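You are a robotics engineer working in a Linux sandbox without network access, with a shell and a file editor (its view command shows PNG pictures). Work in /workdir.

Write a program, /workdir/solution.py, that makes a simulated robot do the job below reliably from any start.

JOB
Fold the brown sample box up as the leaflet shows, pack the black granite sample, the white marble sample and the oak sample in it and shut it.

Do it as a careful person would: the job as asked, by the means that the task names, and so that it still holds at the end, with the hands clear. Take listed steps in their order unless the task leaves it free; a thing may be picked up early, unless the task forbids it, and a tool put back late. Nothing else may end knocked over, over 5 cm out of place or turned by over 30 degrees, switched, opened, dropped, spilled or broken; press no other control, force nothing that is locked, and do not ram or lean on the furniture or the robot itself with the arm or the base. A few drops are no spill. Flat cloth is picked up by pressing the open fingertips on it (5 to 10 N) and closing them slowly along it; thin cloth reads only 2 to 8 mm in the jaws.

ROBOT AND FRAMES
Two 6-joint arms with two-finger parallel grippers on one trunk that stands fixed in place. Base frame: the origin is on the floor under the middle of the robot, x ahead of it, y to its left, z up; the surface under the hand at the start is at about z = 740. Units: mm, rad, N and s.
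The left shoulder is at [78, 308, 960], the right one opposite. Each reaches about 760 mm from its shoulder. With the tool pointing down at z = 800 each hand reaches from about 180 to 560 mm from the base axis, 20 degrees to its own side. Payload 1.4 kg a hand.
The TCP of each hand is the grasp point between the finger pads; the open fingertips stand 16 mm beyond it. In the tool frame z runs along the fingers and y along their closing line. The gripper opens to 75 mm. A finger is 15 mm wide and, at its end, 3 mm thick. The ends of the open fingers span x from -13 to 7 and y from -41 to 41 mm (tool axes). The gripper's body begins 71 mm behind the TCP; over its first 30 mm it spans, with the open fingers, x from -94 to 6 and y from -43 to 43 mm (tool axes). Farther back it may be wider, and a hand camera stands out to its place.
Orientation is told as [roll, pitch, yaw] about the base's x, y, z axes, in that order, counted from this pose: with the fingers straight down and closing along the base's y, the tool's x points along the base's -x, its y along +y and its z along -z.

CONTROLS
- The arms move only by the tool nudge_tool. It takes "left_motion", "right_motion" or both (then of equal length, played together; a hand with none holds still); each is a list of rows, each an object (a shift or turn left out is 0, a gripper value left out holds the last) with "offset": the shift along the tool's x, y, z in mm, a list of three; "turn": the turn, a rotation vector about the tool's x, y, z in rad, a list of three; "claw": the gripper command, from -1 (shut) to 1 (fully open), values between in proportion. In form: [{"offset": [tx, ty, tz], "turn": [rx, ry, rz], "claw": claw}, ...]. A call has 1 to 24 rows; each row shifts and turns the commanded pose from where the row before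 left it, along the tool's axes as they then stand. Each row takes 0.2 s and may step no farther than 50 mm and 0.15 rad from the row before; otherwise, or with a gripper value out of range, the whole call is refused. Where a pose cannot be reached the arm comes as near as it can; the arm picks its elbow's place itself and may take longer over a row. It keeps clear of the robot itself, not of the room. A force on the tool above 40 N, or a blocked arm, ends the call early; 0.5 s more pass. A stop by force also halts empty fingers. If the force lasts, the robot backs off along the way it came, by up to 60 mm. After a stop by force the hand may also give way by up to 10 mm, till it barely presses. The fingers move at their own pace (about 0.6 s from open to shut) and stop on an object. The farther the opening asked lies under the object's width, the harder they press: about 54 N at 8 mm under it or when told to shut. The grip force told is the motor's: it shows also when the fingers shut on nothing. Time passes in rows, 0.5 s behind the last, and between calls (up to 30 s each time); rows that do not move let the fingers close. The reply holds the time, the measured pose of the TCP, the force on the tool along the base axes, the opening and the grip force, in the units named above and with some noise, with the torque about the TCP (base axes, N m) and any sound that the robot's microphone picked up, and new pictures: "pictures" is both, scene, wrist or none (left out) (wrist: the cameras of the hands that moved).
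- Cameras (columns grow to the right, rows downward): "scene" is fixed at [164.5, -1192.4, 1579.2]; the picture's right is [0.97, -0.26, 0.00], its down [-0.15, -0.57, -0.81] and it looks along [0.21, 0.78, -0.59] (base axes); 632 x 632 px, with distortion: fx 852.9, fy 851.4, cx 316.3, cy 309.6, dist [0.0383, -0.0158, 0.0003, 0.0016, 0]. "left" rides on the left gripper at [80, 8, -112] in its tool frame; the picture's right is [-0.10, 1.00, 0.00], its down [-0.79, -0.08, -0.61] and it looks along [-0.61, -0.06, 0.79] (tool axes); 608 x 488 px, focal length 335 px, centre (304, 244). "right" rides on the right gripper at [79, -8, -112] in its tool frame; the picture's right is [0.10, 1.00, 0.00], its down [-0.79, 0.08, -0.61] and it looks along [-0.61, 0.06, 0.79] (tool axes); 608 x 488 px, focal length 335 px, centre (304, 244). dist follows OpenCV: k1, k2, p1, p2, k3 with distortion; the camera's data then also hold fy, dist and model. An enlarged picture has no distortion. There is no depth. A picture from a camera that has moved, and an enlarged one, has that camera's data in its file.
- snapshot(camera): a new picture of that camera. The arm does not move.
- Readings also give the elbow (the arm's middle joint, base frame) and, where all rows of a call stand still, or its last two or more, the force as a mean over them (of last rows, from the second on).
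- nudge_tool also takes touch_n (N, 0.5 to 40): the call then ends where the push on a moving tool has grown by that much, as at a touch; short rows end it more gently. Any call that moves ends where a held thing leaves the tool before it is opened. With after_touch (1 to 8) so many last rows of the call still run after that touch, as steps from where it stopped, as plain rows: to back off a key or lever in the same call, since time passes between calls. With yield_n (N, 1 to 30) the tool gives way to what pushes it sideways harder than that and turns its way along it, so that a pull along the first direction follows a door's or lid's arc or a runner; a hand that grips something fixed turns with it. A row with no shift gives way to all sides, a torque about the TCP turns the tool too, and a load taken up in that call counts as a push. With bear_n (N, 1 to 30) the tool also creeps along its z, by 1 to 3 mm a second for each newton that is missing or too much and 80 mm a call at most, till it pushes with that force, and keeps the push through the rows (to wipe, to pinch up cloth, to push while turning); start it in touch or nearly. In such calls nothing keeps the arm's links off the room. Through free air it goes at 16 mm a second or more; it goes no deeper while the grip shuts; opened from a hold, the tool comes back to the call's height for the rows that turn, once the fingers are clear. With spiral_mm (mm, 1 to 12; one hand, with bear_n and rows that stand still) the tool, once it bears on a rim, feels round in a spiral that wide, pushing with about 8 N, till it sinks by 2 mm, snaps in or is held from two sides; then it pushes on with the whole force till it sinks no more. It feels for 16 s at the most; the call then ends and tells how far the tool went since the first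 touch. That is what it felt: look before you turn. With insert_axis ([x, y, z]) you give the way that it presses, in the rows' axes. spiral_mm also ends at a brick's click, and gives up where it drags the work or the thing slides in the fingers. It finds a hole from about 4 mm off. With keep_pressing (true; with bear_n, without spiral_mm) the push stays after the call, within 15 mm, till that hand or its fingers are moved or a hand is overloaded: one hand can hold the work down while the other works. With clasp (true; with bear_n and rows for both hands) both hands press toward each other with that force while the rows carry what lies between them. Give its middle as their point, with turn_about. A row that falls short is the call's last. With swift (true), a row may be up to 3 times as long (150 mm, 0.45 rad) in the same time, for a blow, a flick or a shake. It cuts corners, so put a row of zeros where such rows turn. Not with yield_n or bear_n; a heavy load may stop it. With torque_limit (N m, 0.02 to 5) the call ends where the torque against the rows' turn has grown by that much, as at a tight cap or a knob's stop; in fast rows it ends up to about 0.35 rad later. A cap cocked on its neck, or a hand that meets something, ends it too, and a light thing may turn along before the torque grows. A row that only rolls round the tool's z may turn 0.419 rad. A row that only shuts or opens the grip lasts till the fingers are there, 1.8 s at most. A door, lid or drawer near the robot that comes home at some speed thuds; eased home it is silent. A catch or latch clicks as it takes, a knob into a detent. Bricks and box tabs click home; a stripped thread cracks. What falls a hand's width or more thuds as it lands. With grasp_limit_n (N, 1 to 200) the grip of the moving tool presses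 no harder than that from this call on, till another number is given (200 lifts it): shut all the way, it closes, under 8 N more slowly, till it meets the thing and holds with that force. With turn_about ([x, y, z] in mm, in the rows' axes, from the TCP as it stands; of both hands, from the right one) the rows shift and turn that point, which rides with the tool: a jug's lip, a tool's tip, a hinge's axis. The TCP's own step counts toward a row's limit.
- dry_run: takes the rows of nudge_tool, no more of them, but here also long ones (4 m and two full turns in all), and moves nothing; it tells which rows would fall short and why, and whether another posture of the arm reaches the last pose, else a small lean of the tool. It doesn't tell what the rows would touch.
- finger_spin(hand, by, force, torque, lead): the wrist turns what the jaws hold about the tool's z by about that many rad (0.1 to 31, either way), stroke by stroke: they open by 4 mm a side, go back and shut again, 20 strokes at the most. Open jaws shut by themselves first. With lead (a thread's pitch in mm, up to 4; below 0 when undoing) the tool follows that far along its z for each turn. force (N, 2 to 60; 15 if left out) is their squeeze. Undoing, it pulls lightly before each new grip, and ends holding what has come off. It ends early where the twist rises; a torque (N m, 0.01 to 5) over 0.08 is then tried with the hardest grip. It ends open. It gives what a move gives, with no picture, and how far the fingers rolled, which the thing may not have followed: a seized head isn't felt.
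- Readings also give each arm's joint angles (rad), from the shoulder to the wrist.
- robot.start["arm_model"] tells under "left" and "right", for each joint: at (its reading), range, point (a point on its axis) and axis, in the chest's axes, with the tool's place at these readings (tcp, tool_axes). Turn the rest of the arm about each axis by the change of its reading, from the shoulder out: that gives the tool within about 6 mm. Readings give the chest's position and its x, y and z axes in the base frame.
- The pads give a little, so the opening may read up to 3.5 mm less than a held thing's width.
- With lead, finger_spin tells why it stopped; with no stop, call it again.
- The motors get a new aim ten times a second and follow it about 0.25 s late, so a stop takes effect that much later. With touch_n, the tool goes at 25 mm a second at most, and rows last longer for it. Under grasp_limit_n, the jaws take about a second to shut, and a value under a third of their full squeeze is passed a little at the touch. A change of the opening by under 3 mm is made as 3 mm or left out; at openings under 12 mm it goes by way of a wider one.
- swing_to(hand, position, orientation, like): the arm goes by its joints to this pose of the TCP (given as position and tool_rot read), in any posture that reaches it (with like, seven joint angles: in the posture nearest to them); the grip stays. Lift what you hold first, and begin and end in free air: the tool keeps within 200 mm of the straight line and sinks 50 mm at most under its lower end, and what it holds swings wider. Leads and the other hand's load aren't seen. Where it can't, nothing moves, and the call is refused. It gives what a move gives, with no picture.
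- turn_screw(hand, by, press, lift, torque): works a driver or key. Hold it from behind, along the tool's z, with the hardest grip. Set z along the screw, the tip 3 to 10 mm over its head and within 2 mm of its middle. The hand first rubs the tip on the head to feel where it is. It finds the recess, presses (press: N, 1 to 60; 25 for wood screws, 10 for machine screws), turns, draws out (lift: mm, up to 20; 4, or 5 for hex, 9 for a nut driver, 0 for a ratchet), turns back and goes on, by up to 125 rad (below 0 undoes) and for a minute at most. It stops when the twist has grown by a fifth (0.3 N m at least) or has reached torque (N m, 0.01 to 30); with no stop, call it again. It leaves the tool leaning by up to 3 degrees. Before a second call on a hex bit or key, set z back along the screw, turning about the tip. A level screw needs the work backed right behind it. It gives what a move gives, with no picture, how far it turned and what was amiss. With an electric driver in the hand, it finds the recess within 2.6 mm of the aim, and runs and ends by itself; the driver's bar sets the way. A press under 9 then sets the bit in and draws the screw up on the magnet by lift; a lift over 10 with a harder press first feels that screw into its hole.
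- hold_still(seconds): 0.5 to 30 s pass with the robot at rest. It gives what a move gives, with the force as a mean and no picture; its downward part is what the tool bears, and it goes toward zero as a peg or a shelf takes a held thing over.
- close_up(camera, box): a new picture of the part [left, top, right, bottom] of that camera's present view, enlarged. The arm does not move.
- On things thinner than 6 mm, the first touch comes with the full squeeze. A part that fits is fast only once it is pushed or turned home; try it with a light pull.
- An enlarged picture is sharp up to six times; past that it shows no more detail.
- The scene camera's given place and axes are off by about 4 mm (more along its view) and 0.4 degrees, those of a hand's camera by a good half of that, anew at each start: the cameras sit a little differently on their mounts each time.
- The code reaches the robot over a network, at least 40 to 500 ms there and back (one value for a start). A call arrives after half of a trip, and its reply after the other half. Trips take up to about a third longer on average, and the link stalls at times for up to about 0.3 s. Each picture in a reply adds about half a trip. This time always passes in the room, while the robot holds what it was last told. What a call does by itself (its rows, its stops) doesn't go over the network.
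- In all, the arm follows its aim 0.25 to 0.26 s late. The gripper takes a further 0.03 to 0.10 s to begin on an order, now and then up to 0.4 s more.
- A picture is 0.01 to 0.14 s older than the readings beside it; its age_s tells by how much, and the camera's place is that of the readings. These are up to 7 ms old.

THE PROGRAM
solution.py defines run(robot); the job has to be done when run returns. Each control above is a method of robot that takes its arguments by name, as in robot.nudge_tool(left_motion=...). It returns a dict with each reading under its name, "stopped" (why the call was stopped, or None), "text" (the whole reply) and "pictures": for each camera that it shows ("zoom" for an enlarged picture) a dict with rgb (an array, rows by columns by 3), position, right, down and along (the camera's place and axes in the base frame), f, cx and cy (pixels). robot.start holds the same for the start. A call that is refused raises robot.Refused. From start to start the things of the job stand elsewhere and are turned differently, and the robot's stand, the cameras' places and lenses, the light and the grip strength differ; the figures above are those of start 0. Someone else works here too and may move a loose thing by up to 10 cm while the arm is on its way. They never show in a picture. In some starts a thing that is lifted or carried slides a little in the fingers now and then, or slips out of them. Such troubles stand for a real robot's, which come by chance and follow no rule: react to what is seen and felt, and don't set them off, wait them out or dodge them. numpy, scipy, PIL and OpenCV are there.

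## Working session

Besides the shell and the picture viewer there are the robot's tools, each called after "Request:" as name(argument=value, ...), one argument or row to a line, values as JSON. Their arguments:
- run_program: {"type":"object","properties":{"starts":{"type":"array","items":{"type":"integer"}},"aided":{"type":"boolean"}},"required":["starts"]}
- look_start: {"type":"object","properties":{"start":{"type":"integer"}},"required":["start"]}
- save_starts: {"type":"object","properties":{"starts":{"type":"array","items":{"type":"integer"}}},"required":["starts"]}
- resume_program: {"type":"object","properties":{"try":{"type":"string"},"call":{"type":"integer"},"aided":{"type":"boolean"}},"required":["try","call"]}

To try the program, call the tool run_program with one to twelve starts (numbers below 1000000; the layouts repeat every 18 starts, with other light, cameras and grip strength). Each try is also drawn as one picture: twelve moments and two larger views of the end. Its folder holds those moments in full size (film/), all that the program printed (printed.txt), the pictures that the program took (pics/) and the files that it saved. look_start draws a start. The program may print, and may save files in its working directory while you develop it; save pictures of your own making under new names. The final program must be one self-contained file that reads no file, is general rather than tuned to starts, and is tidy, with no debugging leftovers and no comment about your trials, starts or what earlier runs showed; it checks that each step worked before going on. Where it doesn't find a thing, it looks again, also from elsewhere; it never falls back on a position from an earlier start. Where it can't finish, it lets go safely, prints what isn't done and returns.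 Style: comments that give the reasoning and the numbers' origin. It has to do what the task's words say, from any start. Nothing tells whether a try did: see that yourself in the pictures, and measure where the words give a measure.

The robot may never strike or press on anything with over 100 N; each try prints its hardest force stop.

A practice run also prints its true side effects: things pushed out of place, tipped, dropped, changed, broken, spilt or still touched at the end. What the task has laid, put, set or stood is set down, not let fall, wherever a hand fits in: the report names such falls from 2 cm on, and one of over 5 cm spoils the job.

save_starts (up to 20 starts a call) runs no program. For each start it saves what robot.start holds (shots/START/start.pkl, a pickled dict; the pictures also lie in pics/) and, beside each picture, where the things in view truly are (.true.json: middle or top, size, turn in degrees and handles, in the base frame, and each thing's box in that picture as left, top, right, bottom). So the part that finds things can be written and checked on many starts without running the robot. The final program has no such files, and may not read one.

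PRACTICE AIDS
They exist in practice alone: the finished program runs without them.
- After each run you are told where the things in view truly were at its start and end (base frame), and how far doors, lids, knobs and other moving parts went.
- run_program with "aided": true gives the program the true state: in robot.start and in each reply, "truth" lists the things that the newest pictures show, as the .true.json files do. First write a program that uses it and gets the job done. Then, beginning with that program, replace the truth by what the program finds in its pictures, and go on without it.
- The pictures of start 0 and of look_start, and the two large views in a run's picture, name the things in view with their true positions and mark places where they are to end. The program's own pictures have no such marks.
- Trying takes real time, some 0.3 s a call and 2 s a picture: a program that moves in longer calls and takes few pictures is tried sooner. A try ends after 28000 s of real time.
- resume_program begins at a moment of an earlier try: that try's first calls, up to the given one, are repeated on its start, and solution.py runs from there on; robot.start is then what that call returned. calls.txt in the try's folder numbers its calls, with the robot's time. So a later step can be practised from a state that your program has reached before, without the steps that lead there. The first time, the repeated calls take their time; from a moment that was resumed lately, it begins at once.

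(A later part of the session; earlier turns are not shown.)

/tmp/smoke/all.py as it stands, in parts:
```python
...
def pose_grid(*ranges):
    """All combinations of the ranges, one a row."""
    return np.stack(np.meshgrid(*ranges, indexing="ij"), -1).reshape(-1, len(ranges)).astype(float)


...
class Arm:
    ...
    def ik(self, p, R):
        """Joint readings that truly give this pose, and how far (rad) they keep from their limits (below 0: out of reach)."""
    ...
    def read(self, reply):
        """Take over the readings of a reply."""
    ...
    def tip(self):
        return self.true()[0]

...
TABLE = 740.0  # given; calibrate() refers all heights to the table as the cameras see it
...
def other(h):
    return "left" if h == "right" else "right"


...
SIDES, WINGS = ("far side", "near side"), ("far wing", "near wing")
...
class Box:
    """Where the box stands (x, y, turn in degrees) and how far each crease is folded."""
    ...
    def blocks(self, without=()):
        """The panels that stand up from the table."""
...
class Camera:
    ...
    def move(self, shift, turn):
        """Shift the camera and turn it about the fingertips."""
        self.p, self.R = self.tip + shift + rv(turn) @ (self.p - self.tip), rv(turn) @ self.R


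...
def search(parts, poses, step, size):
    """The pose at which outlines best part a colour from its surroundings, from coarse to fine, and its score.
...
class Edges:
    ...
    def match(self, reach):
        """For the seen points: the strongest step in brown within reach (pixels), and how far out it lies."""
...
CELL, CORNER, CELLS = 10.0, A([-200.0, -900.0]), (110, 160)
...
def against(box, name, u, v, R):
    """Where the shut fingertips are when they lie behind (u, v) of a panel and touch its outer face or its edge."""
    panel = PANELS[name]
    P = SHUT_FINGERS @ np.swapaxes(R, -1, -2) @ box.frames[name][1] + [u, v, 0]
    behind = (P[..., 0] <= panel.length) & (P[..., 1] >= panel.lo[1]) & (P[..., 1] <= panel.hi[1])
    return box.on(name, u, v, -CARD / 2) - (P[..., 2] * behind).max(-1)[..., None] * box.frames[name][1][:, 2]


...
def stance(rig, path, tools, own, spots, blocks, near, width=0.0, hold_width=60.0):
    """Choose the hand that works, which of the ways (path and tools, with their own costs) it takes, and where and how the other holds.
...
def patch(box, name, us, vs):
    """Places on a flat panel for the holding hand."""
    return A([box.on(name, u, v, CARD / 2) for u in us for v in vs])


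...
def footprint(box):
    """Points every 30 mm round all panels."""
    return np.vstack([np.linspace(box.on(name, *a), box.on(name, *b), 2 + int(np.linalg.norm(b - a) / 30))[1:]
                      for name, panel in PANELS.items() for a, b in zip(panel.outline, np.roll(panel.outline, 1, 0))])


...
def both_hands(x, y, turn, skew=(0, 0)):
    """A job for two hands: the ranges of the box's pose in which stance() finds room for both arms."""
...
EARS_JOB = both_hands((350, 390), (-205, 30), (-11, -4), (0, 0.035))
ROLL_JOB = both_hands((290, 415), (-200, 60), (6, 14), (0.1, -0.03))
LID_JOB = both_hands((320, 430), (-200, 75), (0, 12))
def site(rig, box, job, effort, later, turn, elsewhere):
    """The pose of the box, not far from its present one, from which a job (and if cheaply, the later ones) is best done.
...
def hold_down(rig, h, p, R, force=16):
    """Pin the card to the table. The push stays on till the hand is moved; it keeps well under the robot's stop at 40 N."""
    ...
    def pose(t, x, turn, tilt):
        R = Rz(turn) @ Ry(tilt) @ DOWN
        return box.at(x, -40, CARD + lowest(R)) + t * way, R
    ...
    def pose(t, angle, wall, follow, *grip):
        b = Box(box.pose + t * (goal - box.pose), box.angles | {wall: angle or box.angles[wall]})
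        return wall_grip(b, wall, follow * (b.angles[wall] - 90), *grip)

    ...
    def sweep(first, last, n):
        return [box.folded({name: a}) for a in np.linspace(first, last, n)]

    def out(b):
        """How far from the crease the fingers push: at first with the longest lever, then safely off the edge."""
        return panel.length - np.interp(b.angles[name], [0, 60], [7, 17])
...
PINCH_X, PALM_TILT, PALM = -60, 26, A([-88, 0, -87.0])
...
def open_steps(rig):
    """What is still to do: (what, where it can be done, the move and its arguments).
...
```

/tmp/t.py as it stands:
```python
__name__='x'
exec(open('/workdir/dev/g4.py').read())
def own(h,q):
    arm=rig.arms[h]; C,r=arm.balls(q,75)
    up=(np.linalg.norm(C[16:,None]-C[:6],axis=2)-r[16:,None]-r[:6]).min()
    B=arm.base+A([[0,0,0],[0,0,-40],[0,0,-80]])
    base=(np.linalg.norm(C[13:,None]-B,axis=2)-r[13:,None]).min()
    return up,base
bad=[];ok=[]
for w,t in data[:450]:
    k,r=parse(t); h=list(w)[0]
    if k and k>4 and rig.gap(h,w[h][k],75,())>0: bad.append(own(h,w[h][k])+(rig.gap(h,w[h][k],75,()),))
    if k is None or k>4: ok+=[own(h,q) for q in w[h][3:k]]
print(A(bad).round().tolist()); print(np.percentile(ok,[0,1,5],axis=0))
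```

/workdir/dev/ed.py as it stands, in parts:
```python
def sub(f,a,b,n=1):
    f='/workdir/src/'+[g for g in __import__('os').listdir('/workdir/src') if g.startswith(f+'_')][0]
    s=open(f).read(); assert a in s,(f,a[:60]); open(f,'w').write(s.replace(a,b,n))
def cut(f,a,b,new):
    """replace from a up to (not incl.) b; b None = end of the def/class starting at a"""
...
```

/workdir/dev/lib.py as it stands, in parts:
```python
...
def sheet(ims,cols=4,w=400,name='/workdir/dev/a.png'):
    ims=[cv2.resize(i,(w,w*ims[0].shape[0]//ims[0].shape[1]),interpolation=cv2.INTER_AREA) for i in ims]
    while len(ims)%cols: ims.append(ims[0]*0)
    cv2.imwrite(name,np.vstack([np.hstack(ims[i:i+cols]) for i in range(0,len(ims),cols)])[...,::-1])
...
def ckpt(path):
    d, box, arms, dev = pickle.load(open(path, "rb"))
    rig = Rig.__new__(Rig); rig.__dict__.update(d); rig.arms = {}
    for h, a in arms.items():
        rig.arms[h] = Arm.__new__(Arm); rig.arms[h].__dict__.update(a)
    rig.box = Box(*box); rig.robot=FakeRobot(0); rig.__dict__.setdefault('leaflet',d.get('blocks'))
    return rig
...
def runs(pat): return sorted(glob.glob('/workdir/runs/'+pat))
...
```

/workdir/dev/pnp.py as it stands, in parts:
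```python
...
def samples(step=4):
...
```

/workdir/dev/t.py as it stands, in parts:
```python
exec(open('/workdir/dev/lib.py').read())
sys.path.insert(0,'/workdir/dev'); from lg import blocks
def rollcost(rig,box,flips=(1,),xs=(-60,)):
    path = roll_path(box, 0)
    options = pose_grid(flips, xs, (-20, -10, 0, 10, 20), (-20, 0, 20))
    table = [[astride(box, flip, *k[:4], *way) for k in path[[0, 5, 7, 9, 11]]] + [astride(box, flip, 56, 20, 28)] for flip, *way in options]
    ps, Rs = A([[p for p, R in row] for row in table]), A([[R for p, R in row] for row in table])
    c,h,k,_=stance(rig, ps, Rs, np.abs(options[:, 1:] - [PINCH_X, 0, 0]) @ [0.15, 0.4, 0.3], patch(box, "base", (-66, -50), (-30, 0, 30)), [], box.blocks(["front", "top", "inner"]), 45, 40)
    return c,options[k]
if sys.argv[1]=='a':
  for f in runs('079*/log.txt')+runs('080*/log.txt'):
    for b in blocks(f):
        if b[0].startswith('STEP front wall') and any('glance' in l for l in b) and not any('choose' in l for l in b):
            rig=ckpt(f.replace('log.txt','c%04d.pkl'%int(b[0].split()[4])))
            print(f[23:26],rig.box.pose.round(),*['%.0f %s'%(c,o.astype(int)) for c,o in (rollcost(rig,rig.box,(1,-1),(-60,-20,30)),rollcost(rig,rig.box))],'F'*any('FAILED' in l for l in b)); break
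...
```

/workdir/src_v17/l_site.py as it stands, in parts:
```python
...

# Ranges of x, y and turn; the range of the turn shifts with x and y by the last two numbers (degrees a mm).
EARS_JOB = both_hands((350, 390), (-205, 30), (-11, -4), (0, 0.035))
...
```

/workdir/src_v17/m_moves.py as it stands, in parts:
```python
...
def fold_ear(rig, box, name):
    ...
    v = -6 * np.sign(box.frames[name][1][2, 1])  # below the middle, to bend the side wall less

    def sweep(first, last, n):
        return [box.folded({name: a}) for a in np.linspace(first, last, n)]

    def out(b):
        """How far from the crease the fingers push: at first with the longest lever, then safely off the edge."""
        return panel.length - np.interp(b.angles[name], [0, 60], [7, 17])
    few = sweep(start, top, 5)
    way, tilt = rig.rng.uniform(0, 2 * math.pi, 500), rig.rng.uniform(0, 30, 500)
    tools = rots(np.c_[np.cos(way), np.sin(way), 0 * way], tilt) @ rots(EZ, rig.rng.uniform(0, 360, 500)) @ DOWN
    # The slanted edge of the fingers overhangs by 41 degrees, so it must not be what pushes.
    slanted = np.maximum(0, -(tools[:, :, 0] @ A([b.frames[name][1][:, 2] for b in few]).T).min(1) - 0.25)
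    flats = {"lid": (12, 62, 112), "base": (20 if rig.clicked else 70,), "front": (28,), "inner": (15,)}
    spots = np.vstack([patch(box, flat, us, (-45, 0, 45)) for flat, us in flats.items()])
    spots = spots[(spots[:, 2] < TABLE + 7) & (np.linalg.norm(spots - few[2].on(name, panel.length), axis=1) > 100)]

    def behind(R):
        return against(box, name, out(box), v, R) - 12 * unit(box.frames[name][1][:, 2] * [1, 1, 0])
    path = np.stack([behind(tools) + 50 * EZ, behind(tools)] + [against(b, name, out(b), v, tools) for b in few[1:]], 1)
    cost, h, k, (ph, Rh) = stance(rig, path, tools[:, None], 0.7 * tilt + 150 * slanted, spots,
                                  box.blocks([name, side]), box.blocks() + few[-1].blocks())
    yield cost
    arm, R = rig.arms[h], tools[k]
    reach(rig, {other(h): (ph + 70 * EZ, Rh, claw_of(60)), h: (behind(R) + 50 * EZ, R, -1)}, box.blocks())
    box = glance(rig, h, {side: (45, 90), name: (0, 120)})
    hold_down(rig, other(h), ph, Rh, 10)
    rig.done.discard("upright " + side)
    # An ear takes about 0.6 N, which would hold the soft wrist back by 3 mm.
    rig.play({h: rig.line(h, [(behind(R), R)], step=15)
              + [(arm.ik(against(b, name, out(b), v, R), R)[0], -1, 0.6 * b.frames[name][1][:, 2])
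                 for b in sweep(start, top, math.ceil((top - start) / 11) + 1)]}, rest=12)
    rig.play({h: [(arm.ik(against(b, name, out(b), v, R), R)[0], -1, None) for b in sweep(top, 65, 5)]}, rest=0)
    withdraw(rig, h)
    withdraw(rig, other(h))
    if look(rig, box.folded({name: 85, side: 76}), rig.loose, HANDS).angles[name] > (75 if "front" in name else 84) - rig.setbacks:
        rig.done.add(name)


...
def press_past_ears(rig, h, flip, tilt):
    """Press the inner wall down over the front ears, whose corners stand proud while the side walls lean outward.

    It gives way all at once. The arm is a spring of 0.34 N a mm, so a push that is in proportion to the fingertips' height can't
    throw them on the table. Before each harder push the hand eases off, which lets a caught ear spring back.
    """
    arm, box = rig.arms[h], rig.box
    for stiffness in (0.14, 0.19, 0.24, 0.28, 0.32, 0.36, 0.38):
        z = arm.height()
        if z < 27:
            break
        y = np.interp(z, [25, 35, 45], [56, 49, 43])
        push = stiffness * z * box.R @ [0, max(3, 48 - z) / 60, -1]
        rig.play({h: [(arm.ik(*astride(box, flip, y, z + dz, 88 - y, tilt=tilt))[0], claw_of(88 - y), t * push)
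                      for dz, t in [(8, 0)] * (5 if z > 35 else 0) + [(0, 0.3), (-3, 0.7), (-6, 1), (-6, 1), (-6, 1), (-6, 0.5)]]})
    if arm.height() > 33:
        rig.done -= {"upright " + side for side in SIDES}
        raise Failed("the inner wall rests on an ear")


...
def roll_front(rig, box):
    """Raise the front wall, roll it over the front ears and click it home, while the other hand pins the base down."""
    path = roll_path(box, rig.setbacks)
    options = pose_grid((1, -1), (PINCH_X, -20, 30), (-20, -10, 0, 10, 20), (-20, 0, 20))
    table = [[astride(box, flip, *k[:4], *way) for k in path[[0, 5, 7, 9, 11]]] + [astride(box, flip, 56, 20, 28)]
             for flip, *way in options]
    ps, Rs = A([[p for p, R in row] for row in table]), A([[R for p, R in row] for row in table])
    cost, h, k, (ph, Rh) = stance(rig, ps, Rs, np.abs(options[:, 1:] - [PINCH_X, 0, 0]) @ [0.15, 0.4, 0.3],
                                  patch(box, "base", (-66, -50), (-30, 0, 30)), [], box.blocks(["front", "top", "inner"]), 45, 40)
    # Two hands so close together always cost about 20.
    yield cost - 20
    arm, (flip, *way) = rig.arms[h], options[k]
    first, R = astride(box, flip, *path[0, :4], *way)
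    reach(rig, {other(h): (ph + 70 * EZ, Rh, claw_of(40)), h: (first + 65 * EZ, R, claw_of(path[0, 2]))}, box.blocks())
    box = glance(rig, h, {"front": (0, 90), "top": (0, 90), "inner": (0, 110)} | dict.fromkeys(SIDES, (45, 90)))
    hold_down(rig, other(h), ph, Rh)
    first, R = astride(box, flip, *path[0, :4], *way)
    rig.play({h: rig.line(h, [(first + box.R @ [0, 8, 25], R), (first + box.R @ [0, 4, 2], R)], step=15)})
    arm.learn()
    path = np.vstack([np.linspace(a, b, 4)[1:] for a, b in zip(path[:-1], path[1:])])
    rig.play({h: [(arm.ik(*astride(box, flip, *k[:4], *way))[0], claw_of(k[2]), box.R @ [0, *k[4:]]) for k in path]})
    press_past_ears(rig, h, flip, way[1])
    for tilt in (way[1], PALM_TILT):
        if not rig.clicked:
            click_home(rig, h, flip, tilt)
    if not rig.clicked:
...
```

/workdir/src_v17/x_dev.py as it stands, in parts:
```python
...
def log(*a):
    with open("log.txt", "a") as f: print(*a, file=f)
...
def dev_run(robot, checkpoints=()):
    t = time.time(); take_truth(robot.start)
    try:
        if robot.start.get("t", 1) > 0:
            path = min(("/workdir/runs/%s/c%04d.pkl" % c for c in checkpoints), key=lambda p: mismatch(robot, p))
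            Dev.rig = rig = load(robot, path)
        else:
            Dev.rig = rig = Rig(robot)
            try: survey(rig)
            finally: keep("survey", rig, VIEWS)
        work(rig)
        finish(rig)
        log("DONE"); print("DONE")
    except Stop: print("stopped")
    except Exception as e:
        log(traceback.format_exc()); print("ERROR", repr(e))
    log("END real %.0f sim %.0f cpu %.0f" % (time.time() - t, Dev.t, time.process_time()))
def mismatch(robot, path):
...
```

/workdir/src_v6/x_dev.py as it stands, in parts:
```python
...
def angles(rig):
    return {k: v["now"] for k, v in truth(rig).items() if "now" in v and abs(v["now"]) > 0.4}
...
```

```bash
cd /workdir; python3 - <<'EOF'
import sys,re,glob,collections
sys.path.insert(0,'dev'); from lg import blocks
import numpy as np
Z=collections.defaultdict(list)
for f in sorted(glob.glob('runs/07[79]*/log.txt')+glob.glob('runs/080*/log.txt')):
    for b in blocks(f):
        if re.match(r'STEP \w+ \w+ ear',b[0]) and any('stance' in l for l in b) and not any('choose' in l for l in b):
            g=[i for i,l in enumerate(b) if 'glance' in l]
            if not g: continue
            m=re.search(r'[lr]\(([-\d]+),([-\d]+),([-\d.]+)\) e\(([-\d]+),([-\d]+),([-\d]+)\) w0',b[g[0]-1])
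            if m:
                z=float(m[3])-float(m[6])-50
                Z[' '.join(b[0].split()[1:4])].append('%.0f%s'%(z,'!'*any('FAILED' in l for l in b)))
for k,v in Z.items(): print(k,' '.join(v))
EOF
cat src/c_rig.py
```

```text
far back ear 16 15 16 15 27 17 26 15 13 16 16 16 16 17 28 14 15 16 16 15 15 28 15 16 17 28 15 16 17 15 15 14 16 17 16 15 15 15 16 15 15
near back ear 17 14 13 15 13 14 15 15 16 14 16 16 16 14 17 13 18 16 17 15 12 14 19 14 14 15 10 15 15 16 14 14 13 12 15 14 16
far front ear 13 8 12 15 15 12 8 13 7 12 14 14 5 9 6 11 6 10 10 12 9 12 14 12 14 8 3 15 8 16 8 11! 11 10 12 12 13
near front ear 16 8 16 14 15 17 11 11 12 12 14 13 14 13 9 13 9 12 13 13 12 12 15 18 16 12 10 14 14 13 13 12 14 12 10 15


# ---------------------------------------------------------------- both arms
TABLE = 740.0  # given; calibrate() refers all heights to the table as the cameras see it


def block(centre, half, R=np.eye(3)):
    return A(centre, float), A(half, float), R


PLATE = block([-20, 0, 823], [168, 430, 23])  # what the arms stand on


def distance(C, r, centre, half, R):
    """Least distance of spheres from a block."""
    d = np.maximum(np.abs((C - centre) @ R) - half, 0)
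    return (np.sqrt(dot(d, d)) - r).min(-1)


PACE = A([400, 400, 400, 300, 250, 250])  # about how far the hand goes for a rad of each joint


def claw_of(width):
    return width / 37.5 - 1


def other(h):
    return "left" if h == "right" else "right"


class Failed(Exception):
    """A step didn't work: let go, look and try again."""


class Moved(Exception):
    """The thing isn't where the move was planned for: plan it again."""


class Rig:
    """Both arms, and what is known of the room and of the job."""
    def __init__(self, robot):
        self.robot = robot
        self.arms = {h: Arm(h, robot.start) for h in HANDS}
        self.leaflet = []
        self.rng = np.random.default_rng(0)
        self.box = self.firm = self.clear = None
        # Poses of the samples yet to be taken; creases that may have moved since the last look, with their ranges; finished
        # steps.
        self.samples, self.loose, self.done = {}, {}, set()
        self.setbacks, self.lost_at = 0, None
        self.clicked = self.rechecked = False

    def call(self, name, **kw):
        try:
            r = getattr(self.robot, name)(**kw)
        except self.robot.Refused as refusal:
            raise Failed("%s was refused: %s" % (name, refusal))
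        if "left_position" in r:
            for arm in self.arms.values():
                arm.read(r)
            self.clicked |= "click" in r["text"]
        return r

    def anchor(self, h):
        """Rows are relative to a commanded pose that is never told; swing_to sets it outright."""
        arm = self.arms[h]
        q = arm.q.copy()
        p, R = arm.fk(q)
        try:
            self.call("swing_to", hand=h, position=(p - TIP * R[:, 2]).tolist(), orientation=to_rpy(R).tolist(),
                      like=np.insert(q, 2, 0).tolist())
        except Failed:
            return
        arm.resync()
        arm.cmd, arm.synced = q, True

    def play(self, tracks, rest=1, **kw):
        """Move the hands together. tracks: hand -> list of (joints, claw, push), one a row; the last is held for rest more rows."""
        n = max(len(t) for t in tracks.values()) + rest
        tracks = {h: list(t) + [t[-1]] * (n - len(t)) for h, t in tracks.items()}
        cmds = {}
        for h, t in tracks.items():
            arm = self.arms[h]
            cmds[h] = A([arm.cmd] + [arm.command(q, f) for q, c, f in t])
            arm.cmd, arm.claw, arm.push = cmds[h][-1], *t[-1][1:]
        rows, step_of = {h: [] for h in tracks}, []
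        for i in range(n):
            # A row may step 50 mm and 0.15 rad, and a call has 24 rows at most.
            for parts in range(1, 99):
                new = {h: self.arms[h].rows(np.linspace(q[i], q[i + 1], parts + 1), tracks[h][i][1]) for h, q in cmds.items()}
                if all(np.linalg.norm(r["offset"]) < 48 and np.linalg.norm(r["turn"]) < 0.145 for rs in new.values() for r in rs):
                    break
            step_of += [i] * parts
            for h in tracks:
                rows[h] += new[h]
        size = math.ceil(len(step_of) / math.ceil(len(step_of) / 24))
        for i in range(0, len(step_of), size):
            r = self.call("nudge_tool", **{h + "_motion": rs[i:i + size] for h, rs in rows.items()}, **kw)
            if r["stopped"] or "out of reach" in r["text"]:
                pressing = {h: [(arm.aim, arm.claw, arm.push)] for h, arm in self.arms.items() if arm.push is not None}
                for arm in self.arms.values():
                    arm.resync()
                if "left the tool" not in r["text"]:
                    raise Failed("the move was cut short")
                # A card edge that slides on a pad is taken for a lost load. Go on from that row; the caller checks the jaws.
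                row = re.search(r"in row (\d+)", r["text"])
                k = step_of[min(i + (int(row[1]) - 1 if row else size), len(step_of) - 1)]
                return self.play(pressing | {h: t[k:] for h, t in tracks.items()}, rest=0, **kw)

    def line(self, h, poses, step=8.0, claw=None, push=None):
        """Track that takes the fingertips in straight lines through poses [(tip, R), ...]."""
        arm = self.arms[h]
        p, R = arm.true(arm.aim)
        claw = arm.claw if claw is None else claw
        ps, Rs = [], []
        for p1, R1 in poses:
            w = logr(R1 @ R.T)
            n = max(1, math.ceil(max(np.linalg.norm(p1 - p), np.linalg.norm(w) * 200) / step - 0.01))
            ps += [p + (p1 - p) * k / n for k in range(1, n + 1)]
            Rs += [rv(w * k / n) @ R for k in range(1, n + 1)]
            p, R = A(p1, float), R1
        q = arm.ik(A(ps), A(Rs))[0]
        return [(qk, claw, push) for qk in np.clip(q, arm.lim[:, 0], arm.lim[:, 1])]

    def go(self, h, p, R, step=8.0, claw=None, push=None, **kw):
        return self.play({h: self.line(h, [(A(p, float), R)], step, claw, push)}, **kw)

    def standing(self):
        """Blocks for what stands on the table: the leaflet, and the samples till it is their turn."""
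        samples = [] if "back wall" in self.done else self.samples.values()
        return self.leaflet + [block([x, y, TABLE + 16], [30, 25, 16], Rz(turn)) for x, y, turn in samples]

    def gap(self, h, q, width, others=None, blocks=(), fingers=True, fixed=True):
        """Least distance from the arm at q to the other arm (at others: joints and width), the plate and the blocks."""
        C, r = self.arms[h].balls(q, width)
        mate = self.arms[other(h)]
        out = np.full(C.shape[:-2], 999.0)
        for qo, wo in [(mate.aim, mate.width)] if others is None else others:
            Co, ro = mate.balls(qo, wo)
            d2 = dot(C, C)[..., None] + dot(Co, Co)[..., None, :] - 2 * C @ np.swapaxes(Co, -1, -2)
            # The margins here and below are those at which the robot's own guard cuts a move short (dry_run tells them).
            out = np.minimum(out, (np.sqrt(np.maximum(d2, 0)) - r[:, None] - ro).min((-1, -2)) - 20)
        if fixed:
            arm, n = self.arms[h], None if fingers else -2 * len(FINGER_BALLS)
            gaps = [out, distance(C[..., 6:, :], r[6:], *PLATE) - 25,
                    distance(C[..., 13:, :], r[13:], *block(arm.base - 15 * EZ, 20 * EZ)) - 70]
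            C = arm.balls(q + arm.cal[:6], width)[0][..., 6:, :] + arm.cal[15:18]
            gaps += [distance(C, r[6:], *part) for part in self.standing()] + [distance(C[..., :n, :], r[6:n], *part) for part in blocks]
            out = np.min(gaps, axis=0)
        return out

    def routes(self, h, goal, width, blocks=()):
        """Joint paths to goal that keep 12 mm clear, or as clear as its ends: straight, or by random via points."""
        arm = self.arms[h]
        start = arm.aim
        blocks = [block([0, 0, TABLE - 20], [2000, 2000, 45]), *blocks]
        need = min(12, self.gap(h, A([start, goal]), width, blocks=blocks).min() - 2)

        def free(a, b):
            t = np.linspace(0, 1, 24)[:, None, None]
            return self.gap(h, a + t * (b - a), width, blocks=blocks).min(0) >= need
        if free(start[None], goal[None])[0]:
            yield [goal]
        for spread in (0.2, 0.35, 0.5, 0.7):
            t = self.rng.uniform(0, 1, (60, 1))
            via = np.clip(start + t * (goal - start) + self.rng.normal(0, spread, (60, 6)), arm.lim[:, 0] + 0.1, arm.lim[:, 1] - 0.1)
            first, second = via[free(start[None], via)], via[free(via, goal[None])]
            options = [[a, goal] for a in first if (a == second).all(1).any()]
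            if not options and len(second):
                options = [[a, b, goal] for a in first[:12] for b in second[free(a[None], second)]]
            yield from sorted(options, key=lambda o: np.linalg.norm(np.diff([start] + o, axis=0) * PACE, axis=1).sum())[:3]

    def travel(self, h, goal, claw=None, blocks=(), rest=1):
        """Take an arm to a posture through free air, by the first route that the robot finds no fault with."""
        arm = self.arms[h]
        claw = arm.claw if claw is None else claw
        if not arm.synced:
            self.anchor(h)
        arm.trim *= 0.5
        # The robot's guard goes by the opening that the jaws have when a call begins.
        if claw < arm.claw and self.gap(h, goal, arm.width) < 15:
            self.play({h: [(arm.aim, claw, None)]}, rest=2)
        for route in self.routes(h, goal, max(arm.width, (claw + 1) * 37.5), blocks):
            path = [arm.aim]
            for q in route:
                path += list(np.linspace(path[-1], q, 2 + int((np.abs(q - path[-1]) * PACE).max() / 35))[1:])
            few = A([arm.cmd] + path[:0:-math.ceil(len(path) / 24)][::-1])
            if "fall short" not in self.call("dry_run", **{h + "_motion": arm.rows(few, claw)})["text"]:
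                return self.play({h: [(q, claw, None) for q in path[1:]]}, rest=rest)
        raise Failed("no free way for the %s arm" % h)

    def error(self, h):
        """How far the fingertips are held off their aim. The joints are springs, so this is the sense of touch."""
        arm = self.arms[h]
        return arm.tip() - arm.true(arm.aim)[0]
```

```bash
cd /workdir; cp -r src src_v18; python3 - <<'EOF'
exec(open('dev/ed.py').read())
cut('m','''    def out(b):''','''    few = sweep(start, top, 5)''','''    def tip(b, R):
        """The fingers push at first with the longest lever, then safely off the edge; they stay higher than they may sag."""
        p = against(b, name, panel.length - np.interp(b.angles[name], [0, 60], [7, 17]), v, R)
        return np.maximum(p, [-np.inf, -np.inf, TABLE + 14])
''')
sub('m','against(box, name, out(box), v, R) - 12','tip(box, R) - 12')
sub('m','[against(b, name, out(b), v, tools) for b in few[1:]]','[tip(b, tools) for b in few[1:]]')
sub('m','arm.ik(against(b, name, out(b), v, R), R)','arm.ik(tip(b, R), R)',2)
sub('m','''    cost, h, k, (ph, Rh) = stance(rig, ps, Rs, np.abs(options[:, 1:] - [PINCH_X, 0, 0]) @ [0.15, 0.4, 0.3],
                                  patch(box, "base", (-66, -50), (-30, 0, 30)), [], box.blocks(["front", "top", "inner"]), 45, 40)
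''','''    # The wall passes the ears most easily where the fingers are at its near end all the way: the arm is stiffest there.
    own = np.abs(options[:, 1:] - [PINCH_X, 0, 0]) @ [0.15, 0.4, 0.3] + 40 * (options[:, :2] != [1, PINCH_X]).any(1)
    cost, h, k, (ph, Rh) = stance(rig, ps, Rs, own, patch(box, "base", (-66, -50), (-30, 0, 30)), [],
                                  box.blocks(["front", "top", "inner"]), 45, 40)
''')
sub('m','''        rig.done -= {"upright " + side for side in SIDES}
''','')
sub('m','''    hold_down(rig, other(h), ph, Rh)
''','''    hold_down(rig, other(h), ph, Rh)
    rig.done -= {"upright " + side for side in SIDES}  # a roll that fails may push them outward
''')
EOF
python3 - <<'EOF'
import sys
sys.argv=['x','none']
src=open('/workdir/dev/t.py').read().split("if sys.argv[1]=='a':")[0]
exec(src)
rig=ckpt('/workdir/runs/080_start123/c0327.pkl'); rig.samples={}; rig.leaflet=[]; rig.firm[:]=200; rig.clear[:]=200
for a in rig.arms.values(): a.cal[:]=0
T=(-6,-2,2,6,10,14,18,22,26,30)
print('   T',T)
for y in (-225,-200,-175):
  for x in (260,290,320,350,380,410):
    print(y,x,' | '.join(' '.join('%3.0f'%min(999,rollcost(rig,Box([x,y,t],rig.box.angles),*o)[0]) for t in T) for o in (((-1,),(-60,)),((1,),(-60,-20,30)))))
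EOF
```

```text
   T (-6, -2, 2, 6, 10, 14, 18, 22, 26, 30)
-225 260 127  85  53  70 140 236 350 472 835 954 | 999 926 769 107  67  69  80 257 315 411
-225 290 269  89  55  37  43  42  46  42 152 519 | 999 999 999 931 781 121  70  68 119 281
-225 320 410 195  77  51  33  43  54  49  46 108 | 999 999 999 999 999 964 812 147  76  76
-225 350 540 330 119  76  38  49  48  68 134 804 | 999 999 999 999 999 999 999 999 878 486
-225 380 665 463 257 101  70  45  97 541 872 998 | 999 999 999 999 999 999 999 999 999 999
-225 410 794 595 394 195 119 742 850 965 999 999 | 999 999 999 999 999 999 999 999 999 999
-200 260 174  94  62  68 143 247 349 469 836 954 | 199  88  51  50  49  67  78 268 327 423
-200 290 322 102  65  40  45  41  38  37 152 519 | 999 857 287  79  59  56  55  62 129 293
-200 320 467 252  88  62  35  45  42  39  32  38 | 999 999 999 897 749  93  59  59  64  70
-200 350 598 391 180  86  43  46  33  53  43  39 | 999 999 999 999 999 963 808 133  70  68
-200 380 724 521 312 108  65  30  37  40  51  65 | 999 999 999 999 999 999 999 999 896 758
-200 410 840 641 438 236  94  60  48  55 137 797 | 999 999 999 999 999 999 999 999 999 999
-175 260 226 104  65  63 159 264 349 468 836 966 |  49  43  44  44  49  66  78 278 337 433
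-175 290 379 159  75  48  52  49  49  40 159 519 | 164  86  47  42  45  49  55  62 137 299
-175 320 528 314 100  74  37  47  44  40  34  37 | 993 844 229  83  52  45  41  46  64  70
-175 350 664 458 245  92  55  48  35  54  38  33 | 999 999 999 913 759  93  54  50  53  53
-175 380 792 591 381 175  78  40  37  30  38  39 | 999 999 999 999 999 999 853 302  74  62
-175 410 910 712 507 301  98  60  37  29  46  45 | 999 999 999 999 999 999 999 999 965 819
```

```bash
cd /workdir; python3 - <<'EOF'
exec(open('dev/ed.py').read())
sub('m','''    # The wall passes the ears most easily where the fingers are at its near end all the way: the arm is stiffest there.
''','''    # The wall gets past the ears most surely with the fingers at its near end all the way; the other ways are for want of room.
''')
sub('l','ROLL_JOB = both_hands((290, 415), (-200, 60), (6, 14), (0.1, -0.03))','ROLL_JOB = both_hands((285, 400), (-200, 60), (4, 10), (0.26, -0.05))')
EOF
cat > dev/t2.py <<'EOF'
exec(open('/workdir/dev/lib.py').read())
sys.path.insert(0,'/workdir/dev'); from lg import blocks
_st=stance; LAST=[None]
OPT=pose_grid((1, -1), (PINCH_X, -20, 30), (-20, -10, 0, 10, 20), (-20, 0, 20))
def stance(*a,**k):
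    r=_st(*a,**k); LAST[0]=OPT[r[2]].astype(int); return r
seen=set()
for f in runs('080*/log.txt')+runs('079*/log.txt')+runs('077*/log.txt'):
    n=int(f.split('start')[1].split('/')[0])
    if n%18 in seen: continue
    for b in blocks(f):
        if b[0].startswith('STEP front wall'):
            seen.add(n%18)
            rig=ckpt(f.replace('log.txt','c%04d.pkl'%int(b[0].split()[4]))); box=rig.box
            steps=open_steps(rig); what, where, move, *arguments = steps[0]
            t=time.process_time()
            cost=next(move(rig,box)); goal=box.pose; s='%d %s c%.0f %s'%(n%18,box.pose.round(),cost,LAST[0])
            if where(rig, box.pose[None])[0] > 10 or cost > 45:
                later = list(dict.fromkeys(step[1] for step in steps if step[1] != anywhere))[1:4]
                goal = site(rig, box, where, lambda b: next(move(rig, b, *arguments)), later, True, False)
                c=next(move(rig,Box(goal,box.angles)))
                s+=' -> %s c%.0f %s job %.0f'%(goal.round(),c,LAST[0],where(rig,goal[None])[0])
            print(s,'cpu %.0f'%(time.process_time()-t)); break
EOF
python3 dev/t2.py | sort -n
```

```text
0 [ 388. -180.  -13.] c1189 [ -1 -60  10 -20] -> [ 388. -190.   22.] c89 [ -1 -60  20   0] job 10 cpu 8
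1 [ 358. -126.  -12.] c1325 [  1 -60   0   0] -> [ 348. -136.   13.] c44 [  1 -60  20   0] job 4 cpu 6
2 [ 342. -111.   -8.] c85 [  1 -60   0   0] -> [342. -81.   7.] c28 [  1 -60  20   0] job 0 cpu 2
3 [ 372. -126.   -9.] c1094 [ -1 -60  10 -20] -> [342. -76.   8.] c27 [  1 -60  20   0] job 0 cpu 2
4 [338. -58.  10.] c26 [  1 -60  20   0] cpu 0
5 [ 352. -163.   -8.] c1018 [ -1 -60  10 -20] -> [ 302. -133.   -1.] c29 [  1 -60  10  20] job 4 cpu 2
6 [ 356. -208.  -13.] c989 [ -1 -60  10 -20] -> [ 366. -208.   12.] c71 [ -1 -20  20   0] job 37 cpu 5
7 [ 340. -215.  -15.] c775 [ -1 -60  20 -20] -> [ 320. -215.   10.] c63 [ -1 -60  20   0] job 25 cpu 6
8 [ 353. -194.  -14.] c1023 [ -1 -60   0 -20] -> [ 293. -194.    3.] c141 [ -1 -60  10 -20] job 8 cpu 5
9 [ 364. -118.  -12.] c1069 [  1 -60   0   0] -> [ 304. -138.    3.] c27 [  1 -60  20  20] job 4 cpu 2
10 [ 364. -163.  -10.] c903 [ -1 -60  10 -20] -> [ 334. -203.   12.] c62 [ -1 -60  20   0] job 12 cpu 6
11 [ 356. -117.  -12.] c863 [  1 -60   0   0] -> [336. -87.   8.] c35 [  1 -60  20   0] job 0 cpu 3
12 [ 352. -101.   -8.] c99 [  1 -60   0   0] -> [342. -51.   5.] c28 [  1 -60  10   0] job 0 cpu 3
13 [ 359. -125.   -9.] c975 [  1 -60   0   0] -> [ 349. -145.   13.] c37 [  1 -60  20   0] job 5 cpu 5
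14 [396. -95.  -6.] c1071 [  1 -60  10   0] -> [396. -95.  22.] c28 [  1 -60  20   0] job 1 cpu 2
15 [ 358. -104.  -11.] c567 [  1 -60   0   0] -> [ 348. -114.   11.] c32 [  1 -60  20   0] job 2 cpu 3
16 [ 354. -118.   -9.] c773 [  1 -60   0   0] -> [344. -78.   8.] c28 [  1 -60  20   0] job 0 cpu 2
17 [389.  17.  -8.] c116 [  1 -60   0   0] -> [389. -83.  15.] c104 [  1 -60  10   0] job 11 cpu 5
```

```bash
cd /workdir; python3 - <<'EOF'
exec(open('dev/ed.py').read())
sub('l','ROLL_JOB = both_hands((285, 400), (-200, 60), (4, 10), (0.26, -0.05))','''ROLL_JOB = either(both_hands((285, 400), (-160, 60), (4, 10), (0.26, -0.05)), both_hands((290, 380), (-215, -100), (12, 20)))''')
sub('l','''# Ranges of x, y and turn;''','''def either(first, second_best):
    return lambda rig, poses: np.minimum(first(rig, poses), second_best(rig, poses) + 20)


# Ranges of x, y and turn;''')
EOF
python3 dev/t2.py | sort -n; grep -h -A2 "STEP front wall" runs/080_start125/log.txt | cut -c1-200
```

```text
0 [ 388. -180.  -13.] c1189 [ -1 -60  10 -20] -> [ 378. -210.   12.] c90 [ -1 -60  20 -20] job 29 cpu 7
1 [ 358. -126.  -12.] c1325 [  1 -60   0   0] -> [ 348. -136.   13.] c44 [  1 -60  20   0] job 4 cpu 6
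2 [ 342. -111.   -8.] c85 [  1 -60   0   0] -> [342. -81.   7.] c28 [  1 -60  20   0] job 0 cpu 3
3 [ 372. -126.   -9.] c1094 [ -1 -60  10 -20] -> [342. -76.   8.] c27 [  1 -60  20   0] job 0 cpu 2
4 [338. -58.  10.] c26 [  1 -60  20   0] cpu 0
5 [ 352. -163.   -8.] c1018 [ -1 -60  10 -20] -> [ 312. -133.    2.] c30 [  1 -60  10  20] job 4 cpu 2
6 [ 356. -208.  -13.] c989 [ -1 -60  10 -20] -> [ 366. -208.   12.] c71 [ -1 -20  20   0] job 29 cpu 4
7 [ 340. -215.  -15.] c775 [ -1 -60  20 -20] -> [ 320. -215.   12.] c57 [ -1 -60  10   0] job 30 cpu 5
8 [ 353. -194.  -14.] c1023 [ -1 -60   0 -20] -> [ 273. -224.    8.] c128 [ -1 -60  10   0] job 67 cpu 5
9 [ 364. -118.  -12.] c1069 [  1 -60   0   0] -> [ 304. -138.    3.] c27 [  1 -60  20  20] job 4 cpu 2
10 [ 364. -163.  -10.] c903 [ -1 -60  10 -20] -> [ 354. -183.   12.] c77 [ -1 -60  20 -20] job 27 cpu 6
11 [ 356. -117.  -12.] c863 [  1 -60   0   0] -> [336. -87.   8.] c35 [  1 -60  20   0] job 0 cpu 3
12 [ 352. -101.   -8.] c99 [  1 -60   0   0] -> [342. -51.   5.] c28 [  1 -60  10   0] job 0 cpu 3
13 [ 359. -125.   -9.] c975 [  1 -60   0   0] -> [ 349. -145.   13.] c37 [  1 -60  20   0] job 5 cpu 5
14 [396. -95.  -6.] c1071 [  1 -60  10   0] -> [396. -95.  22.] c28 [  1 -60  20   0] job 1 cpu 2
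15 [ 358. -104.  -11.] c567 [  1 -60   0   0] -> [ 348. -114.   11.] c32 [  1 -60  20   0] job 2 cpu 3
16 [ 354. -118.   -9.] c773 [  1 -60   0   0] -> [344. -78.   8.] c28 [  1 -60  20   0] job 0 cpu 3
17 [389.  17.  -8.] c116 [  1 -60   0   0] -> [389. -83.  15.] c104 [  1 -60  10   0] job 11 cpu 6
STEP front wall call 358 t736 
    stance left 136
    stance left 132
--
STEP front wall call 372 t770 
    stance left 124
    stance left 124
--
STEP front wall call 386 t794 setbacks 1
    stance left 125
    stance left 129
```

```bash
cd /workdir; cat > dev/t3.py <<'EOF'
exec(open('/workdir/dev/lib.py').read())
sys.path.insert(0,'/workdir/dev'); from lg import blocks
seen={}; ims=[]
for f in runs('080*/log.txt')+runs('079*/log.txt')+runs('077*/log.txt'):
    n=int(f.split('start')[1].split('/')[0])
    if n%18 not in (0,8,17) or seen.get(n%18,0)>1: continue
    for b in blocks(f):
        if b[0].startswith('STEP front wall'):
            seen[n%18]=seen.get(n%18,0)+1
            rig=ckpt(f.replace('log.txt','c%04d.pkl'%int(b[0].split()[4]))); box=rig.box
            im=np.zeros((*CELLS,3),np.uint8); im[rig.firm>0]=(200,200,200); im[(rig.clear<0)]=(200,80,80)
            im=cv2.resize(im,None,fx=4,fy=4,interpolation=cv2.INTER_NEAREST)
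            px=lambda P:((P[...,1::-1]-CORNER[::-1])/CELL*4+2).astype(int)
            for p in px(footprint(box)): cv2.circle(im,p,1,(120,60,0),-1)
            for k,s in rig.samples.items(): cv2.circle(im,px(s),8,(0,0,255),-1)
            for c,hf,R in rig.leaflet:
                for p in px(c+pose_grid((-1,0,1),np.linspace(-1,1,12),[1])*hf@R.T): cv2.circle(im,p,2,(0,160,0),-1)
            im=np.ascontiguousarray(im[::-1,::-1]); cv2.putText(im,'%d (%d)'%(n,n%18),(10,30),0,1,(255,255,255),2); ims.append(im); print(n,[l for l in b if 'stance' in l][-3:]); break
sheet(ims,3,560)
EOF
python3 dev/t3.py
```

```text
108 ['    stance left 61', '    stance left 91', '    stance left 63']
116 ['    stance left 524', '    stance left 123', '    stance left 114']
125 ['    stance left 145', '    stance left 142', '    stance left 134']
107 ['    stance left 98', '    stance left 148', '    stance left 105']
90 ['    stance left 68', '    stance left 92', '    stance left 77']
80 ['    stance left 56', '    stance left 329', '    stance left 137']
```

View /workdir/dev/a.png

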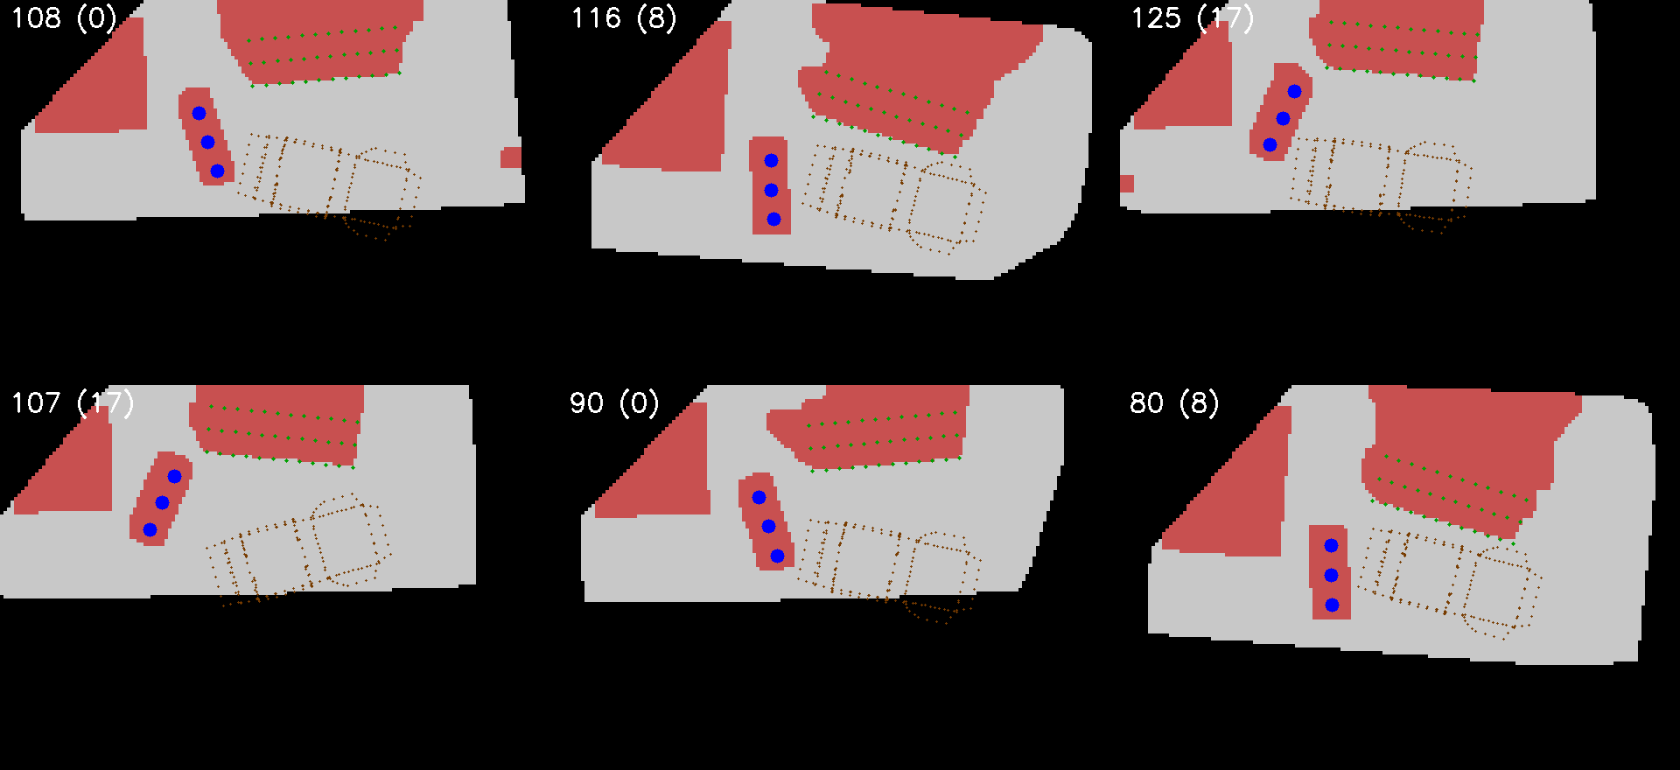

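```bash
cd /workdir; python3 - <<'EOF'
exec(open('dev/ed.py').read())
sub('m','''    # Two hands so close together always cost about 20.
    yield cost - 20
''','''    # Two hands so close together always cost about 20, and a way that is less liked is no farther out of reach for that.
    yield cost - 20 - own[k] / 2
''')
EOF
python3 dev/t2.py | sort -n; cat src/n_pack.py
```

```text
0 [ 388. -180.  -13.] c1164 [ -1 -60  10 -20] -> [ 378. -210.   12.] c63 [ -1 -60  20 -20] job 29 cpu 6
1 [ 358. -126.  -12.] c1325 [  1 -60   0   0] -> [ 348. -136.   13.] c40 [  1 -60  20   0] job 4 cpu 6
2 [ 342. -111.   -8.] c85 [  1 -60   0   0] -> [342. -81.   7.] c24 [  1 -60  20   0] job 0 cpu 3
3 [ 372. -126.   -9.] c1069 [ -1 -60  10 -20] -> [342. -76.   8.] c23 [  1 -60  20   0] job 0 cpu 2
4 [338. -58.  10.] c22 [  1 -60  20   0] cpu 0
5 [ 352. -163.   -8.] c993 [ -1 -60  10 -20] -> [ 312. -133.    2.] c25 [  1 -60  10  20] job 4 cpu 2
6 [ 356. -208.  -13.] c964 [ -1 -60  10 -20] -> [ 366. -208.   12.] c44 [ -1 -20  20   0] job 29 cpu 2
7 [ 340. -215.  -15.] c748 [ -1 -60  20 -20] -> [ 320. -215.   12.] c35 [ -1 -60  10   0] job 30 cpu 3
8 [ 353. -194.  -14.] c1000 [ -1 -60   0 -20] -> [ 303. -184.    3.] c134 [ -1 -60  20 -20] job 31 cpu 5
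9 [ 364. -118.  -12.] c1069 [  1 -60   0   0] -> [ 304. -138.    3.] c20 [  1 -60  20  20] job 4 cpu 2
10 [ 364. -163.  -10.] c878 [ -1 -60  10 -20] -> [ 354. -183.   12.] c50 [ -1 -60  20 -20] job 27 cpu 6
11 [ 356. -117.  -12.] c863 [  1 -60   0   0] -> [336. -87.   8.] c31 [  1 -60  20   0] job 0 cpu 3
12 [ 352. -101.   -8.] c99 [  1 -60   0   0] -> [332. -81.   7.] c29 [  1 -60  20   0] job 0 cpu 3
13 [ 359. -125.   -9.] c975 [  1 -60   0   0] -> [ 349. -145.   13.] c33 [  1 -60  20   0] job 5 cpu 4
14 [396. -95.  -6.] c1069 [  1 -60  10   0] -> [396. -95.  22.] c24 [  1 -60  20   0] job 1 cpu 2
15 [ 358. -104.  -11.] c567 [  1 -60   0   0] -> [338. -94.   9.] c30 [  1 -60  20   0] job 1 cpu 3
16 [ 354. -118.   -9.] c773 [  1 -60   0   0] -> [344. -78.   8.] c24 [  1 -60  20   0] job 0 cpu 3
17 [389.  17.  -8.] c116 [  1 -60   0   0] -> [389. -83.  15.] c102 [  1 -60  10   0] job 11 cpu 5


# ---------------------------------------------------------------- packing
# Side by side on the floor (box frame), with room for the fingers and clear of where the wings and the flap come down.
PLACES = dict(zip(SAMPLES, [(38, 24), (-38, 24), (0, -41)]))


def seek_sample(rig, kind):
    """Look for a sample where it was lost, then in the box, and then at one spot of the table after another."""
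    blocks = rig.box.blocks()

    def views_of(spot, n):
        h, views = HANDS[int(spot[1] < -150)], []
        points = spot + pose_grid((-25, 0, 25), (-25, 0, 25), [15])

        def worth(q):
            camera = Camera(rig, h, q)
            in_sight = camera.at(camera.open, points) * (first_hit(rig.box, camera.p, points, 0) > 1)
            return 200 * in_sight.mean() + min([180] + [np.linalg.norm(camera.p - view.p) for view in views])
        for _ in range(n):
            views += look_from(rig, h, sorted(viewpoints(rig, h, spot, (250, 450), blocks, 50)[:60], key=worth, reverse=True)[:4], blocks)
        return views
    spots = GRID[50:90:20, 40:140:20].reshape(-1, 3)
    spots = spots[look_up(rig.firm, spots) > -30]
    for spot in [rig.lost_at, rig.box.o, *spots[np.argsort(np.linalg.norm(spots - rig.lost_at, axis=1))]]:
        views = views_of(spot, 3)
        found = views and find_fallen(rig, views, kind, spot)
        if found:
            return find_fallen(rig, views + views_of(found[0], 2), kind, found[0]) or found
    raise Failed("the %s sample isn't to be seen" % kind)


def lying(pose):
    """Middle and axes of a level sample. It is taken to lie on the table: the fingers feel the board if it is there."""
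    return A([*pose[:2], TABLE + SAMPLE_THICK / 2]), Rz(pose[2])


def lies_in(box, middle, R):
    """Within the walls and under the lid, give or take the 4 mm to which a sample's place is known."""
    corners = (middle + SAMPLE_CORNERS @ R.T - box.o) @ box.R
    return (np.abs(corners - [0, -5, 0]) < (90, 79, 50)).all()


def set_down(rig, h, over, put, blocks):
    """Carry what the hand holds over a place and lower it till it bears. Gives how much higher the hand stays than asked."""
    arm = rig.arms[h]

    def holding(move, *arguments, **more):
        before = arm.tip()
        move(*arguments, **more)
        rig.lost_at = A([*(before + arm.tip())[:2] / 2, TABLE])
        if arm.width < 40:
            raise Failed("it has slipped out of the jaws")
    holding(withdraw, rig, h, over[0][2] - TABLE + 5)
    holding(rig.travel, h, arm.ik(*above(arm, *over, 0))[0], blocks=blocks)
    arm.learn()
    holding(rig.go, h, *put, step=10)
    return rig.error(h)[2]


def pack(rig, box, kind):
    """Take a sample by its edges, set it down on the box's floor, and see that it lies there.

    One that isn't at its known pose has been moved or has fallen; it is sought, and may lie tipped or in the box.
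    """
    pose = rig.samples.pop(kind, None)
    middle, axes = seek_sample(rig, kind) if pose is None else lying(pose)
    rig.lost_at = middle
    # One that has fallen into the box, where the fingers can't get at it, is packed all the same.
    if rig.setbacks > 3 and lies_in(box, middle, axes):
        yield 0
        rig.done.add(kind + " sample")
        return
    others = ([box.at(*PLACES[other], CARD + 10) for other in SAMPLES if other + " sample" in rig.done], [box.R] * 3)
    in_the_way = (box.blocks() + [block(p, SAMPLE_CORNERS.max(0), R) for p, R in zip(*others)]
                  + [block(p + BOARD * EZ, SAMPLE_CORNERS.max(0), R) for p, R in map(lying, rig.samples.values())])

    def closing(across):
        """The level line along which the jaws close, and by how much the sample is tipped about it."""
        e, normal = unit(axes[:, 1 - across] * [1, 1, 0]), axes[:, 2] * math.copysign(1, axes[2, 2])
        return e, math.degrees(math.atan2(cross(EZ, normal) @ e, normal[2]))

    def poses(across, tilt, tilt_down, flip, end):
        """Over the sample, at it, over its place and at that. At 80 mm it clears the 48 mm walls even if it slides in the jaws."""
        e, tipped = closing(across)
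        R, R1 = leaning(e, 0, tilt, flip), leaning(end * box.R[:, 1 - across], 0, tilt_down, flip)
        p, high = middle + (lowest(R) - 7) * EZ, 80 + 0.3 * abs(tipped + tilt_down - tilt)
        return [(p + 85 * EZ, R), (p, R), (box.at(*PLACES[kind], high), R1), (box.at(*PLACES[kind], 1 + lowest(R1)), R1)]

    def own_cost(across, tilt, tilt_down, flip, end):
        e, tipped = closing(across)
        fingers = middle + pose_grid((-34 - 5 * across, 34 + 5 * across), (-6, 0, 6), (0, 20)) @ [e, cross(EZ, e), EZ]
        room = min(distance(fingers, 0, *part) for part in in_the_way)
        # Across its length the jaws have only 7 mm to spare on either side. It should come down level, and the fingers need room.
        return (25 * across + 0.5 * max(abs(tilt), abs(tilt_down)) + abs(tipped + tilt_down - tilt)
                + 150 * max(0, abs(axes[2, 1 - across]) - 0.15) + 12 * max(0, 4 - room))
    options = [(across, tilt * flip, tilt_down * flip, flip, end) for across in (0, 1) for flip in (1, -1) for end in (1, -1)
               for tilt in range(-40, 31, 10) for tilt_down in (range(-40, 31, 10) if pose is None else [tilt])]
    cost, h, option, q = choose(rig, options, poses, own_cost, 60, near=box.blocks())
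    yield cost - own_cost(*option)
    # Beside a fallen sample there may be little room, so every other try is made with the jaws less wide.
    arm, span = rig.arms[h], 75 if pose is not None or option[0] else 65 + 10 * (rig.setbacks % 2 == 0)
    clear_of(rig, h, q, box.blocks())
    reach(rig, {h: (*poses(*option)[0], claw_of(span))}, box.blocks())
    if pose is not None:
        seen = find_sample([View(rig, h)], kind, around(pose, 112))
        if seen is None:
            raise Moved
        seen[2] -= 180 * round((seen[2] - pose[2]) / 180)
        if np.linalg.norm(seen - pose) > 20:
            rig.samples[kind] = seen
            raise Moved
        middle, axes = lying(seen)
    high, take, over, put = poses(*option)
    rig.go(h, take[0] + (38 if pose is not None else 55) * EZ, take[1], step=15)
    arm.learn()
    # Down till the fingertips touch what it lies on, and 4 mm up again, so that the sample bears first when it is set down.
    rig.go(h, *take, step=6)
    rig.go(h, take[0] + (rig.error(h)[2] + 4) * EZ, take[1])
    if arm.tip()[2] > take[0][2] + 23:
        raise Failed("the fingers don't get down beside the %s sample" % kind)
    rig.play({h: [(arm.aim, -1, None)]}, rest=3, grasp_limit_n=200)
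    if not 44 < arm.width < 64:
        raise Failed("the %s sample isn't in the jaws" % kind)
    # Stopped more than a sample's thickness early, it stands on something: then it is taken back.
    inside = set_down(rig, h, over, put, box.blocks()) < over[0][2] - TABLE - 57
    if not inside:
        set_down(rig, h, high, take, box.blocks())
    rig.play({h: [(arm.aim, claw_of(arm.width + 10), None)]})
    withdraw(rig, h, 110)
    if not inside:
        raise Failed("the %s sample doesn't go down into the box" % kind)
    seen = find_sample([View(rig, h)], kind, around(put[0], 28), TABLE + CARD)
    if seen is not None and lies_in(box, *lying(seen)):
        rig.done.add(kind + " sample")
    glance(rig, h, {})
```

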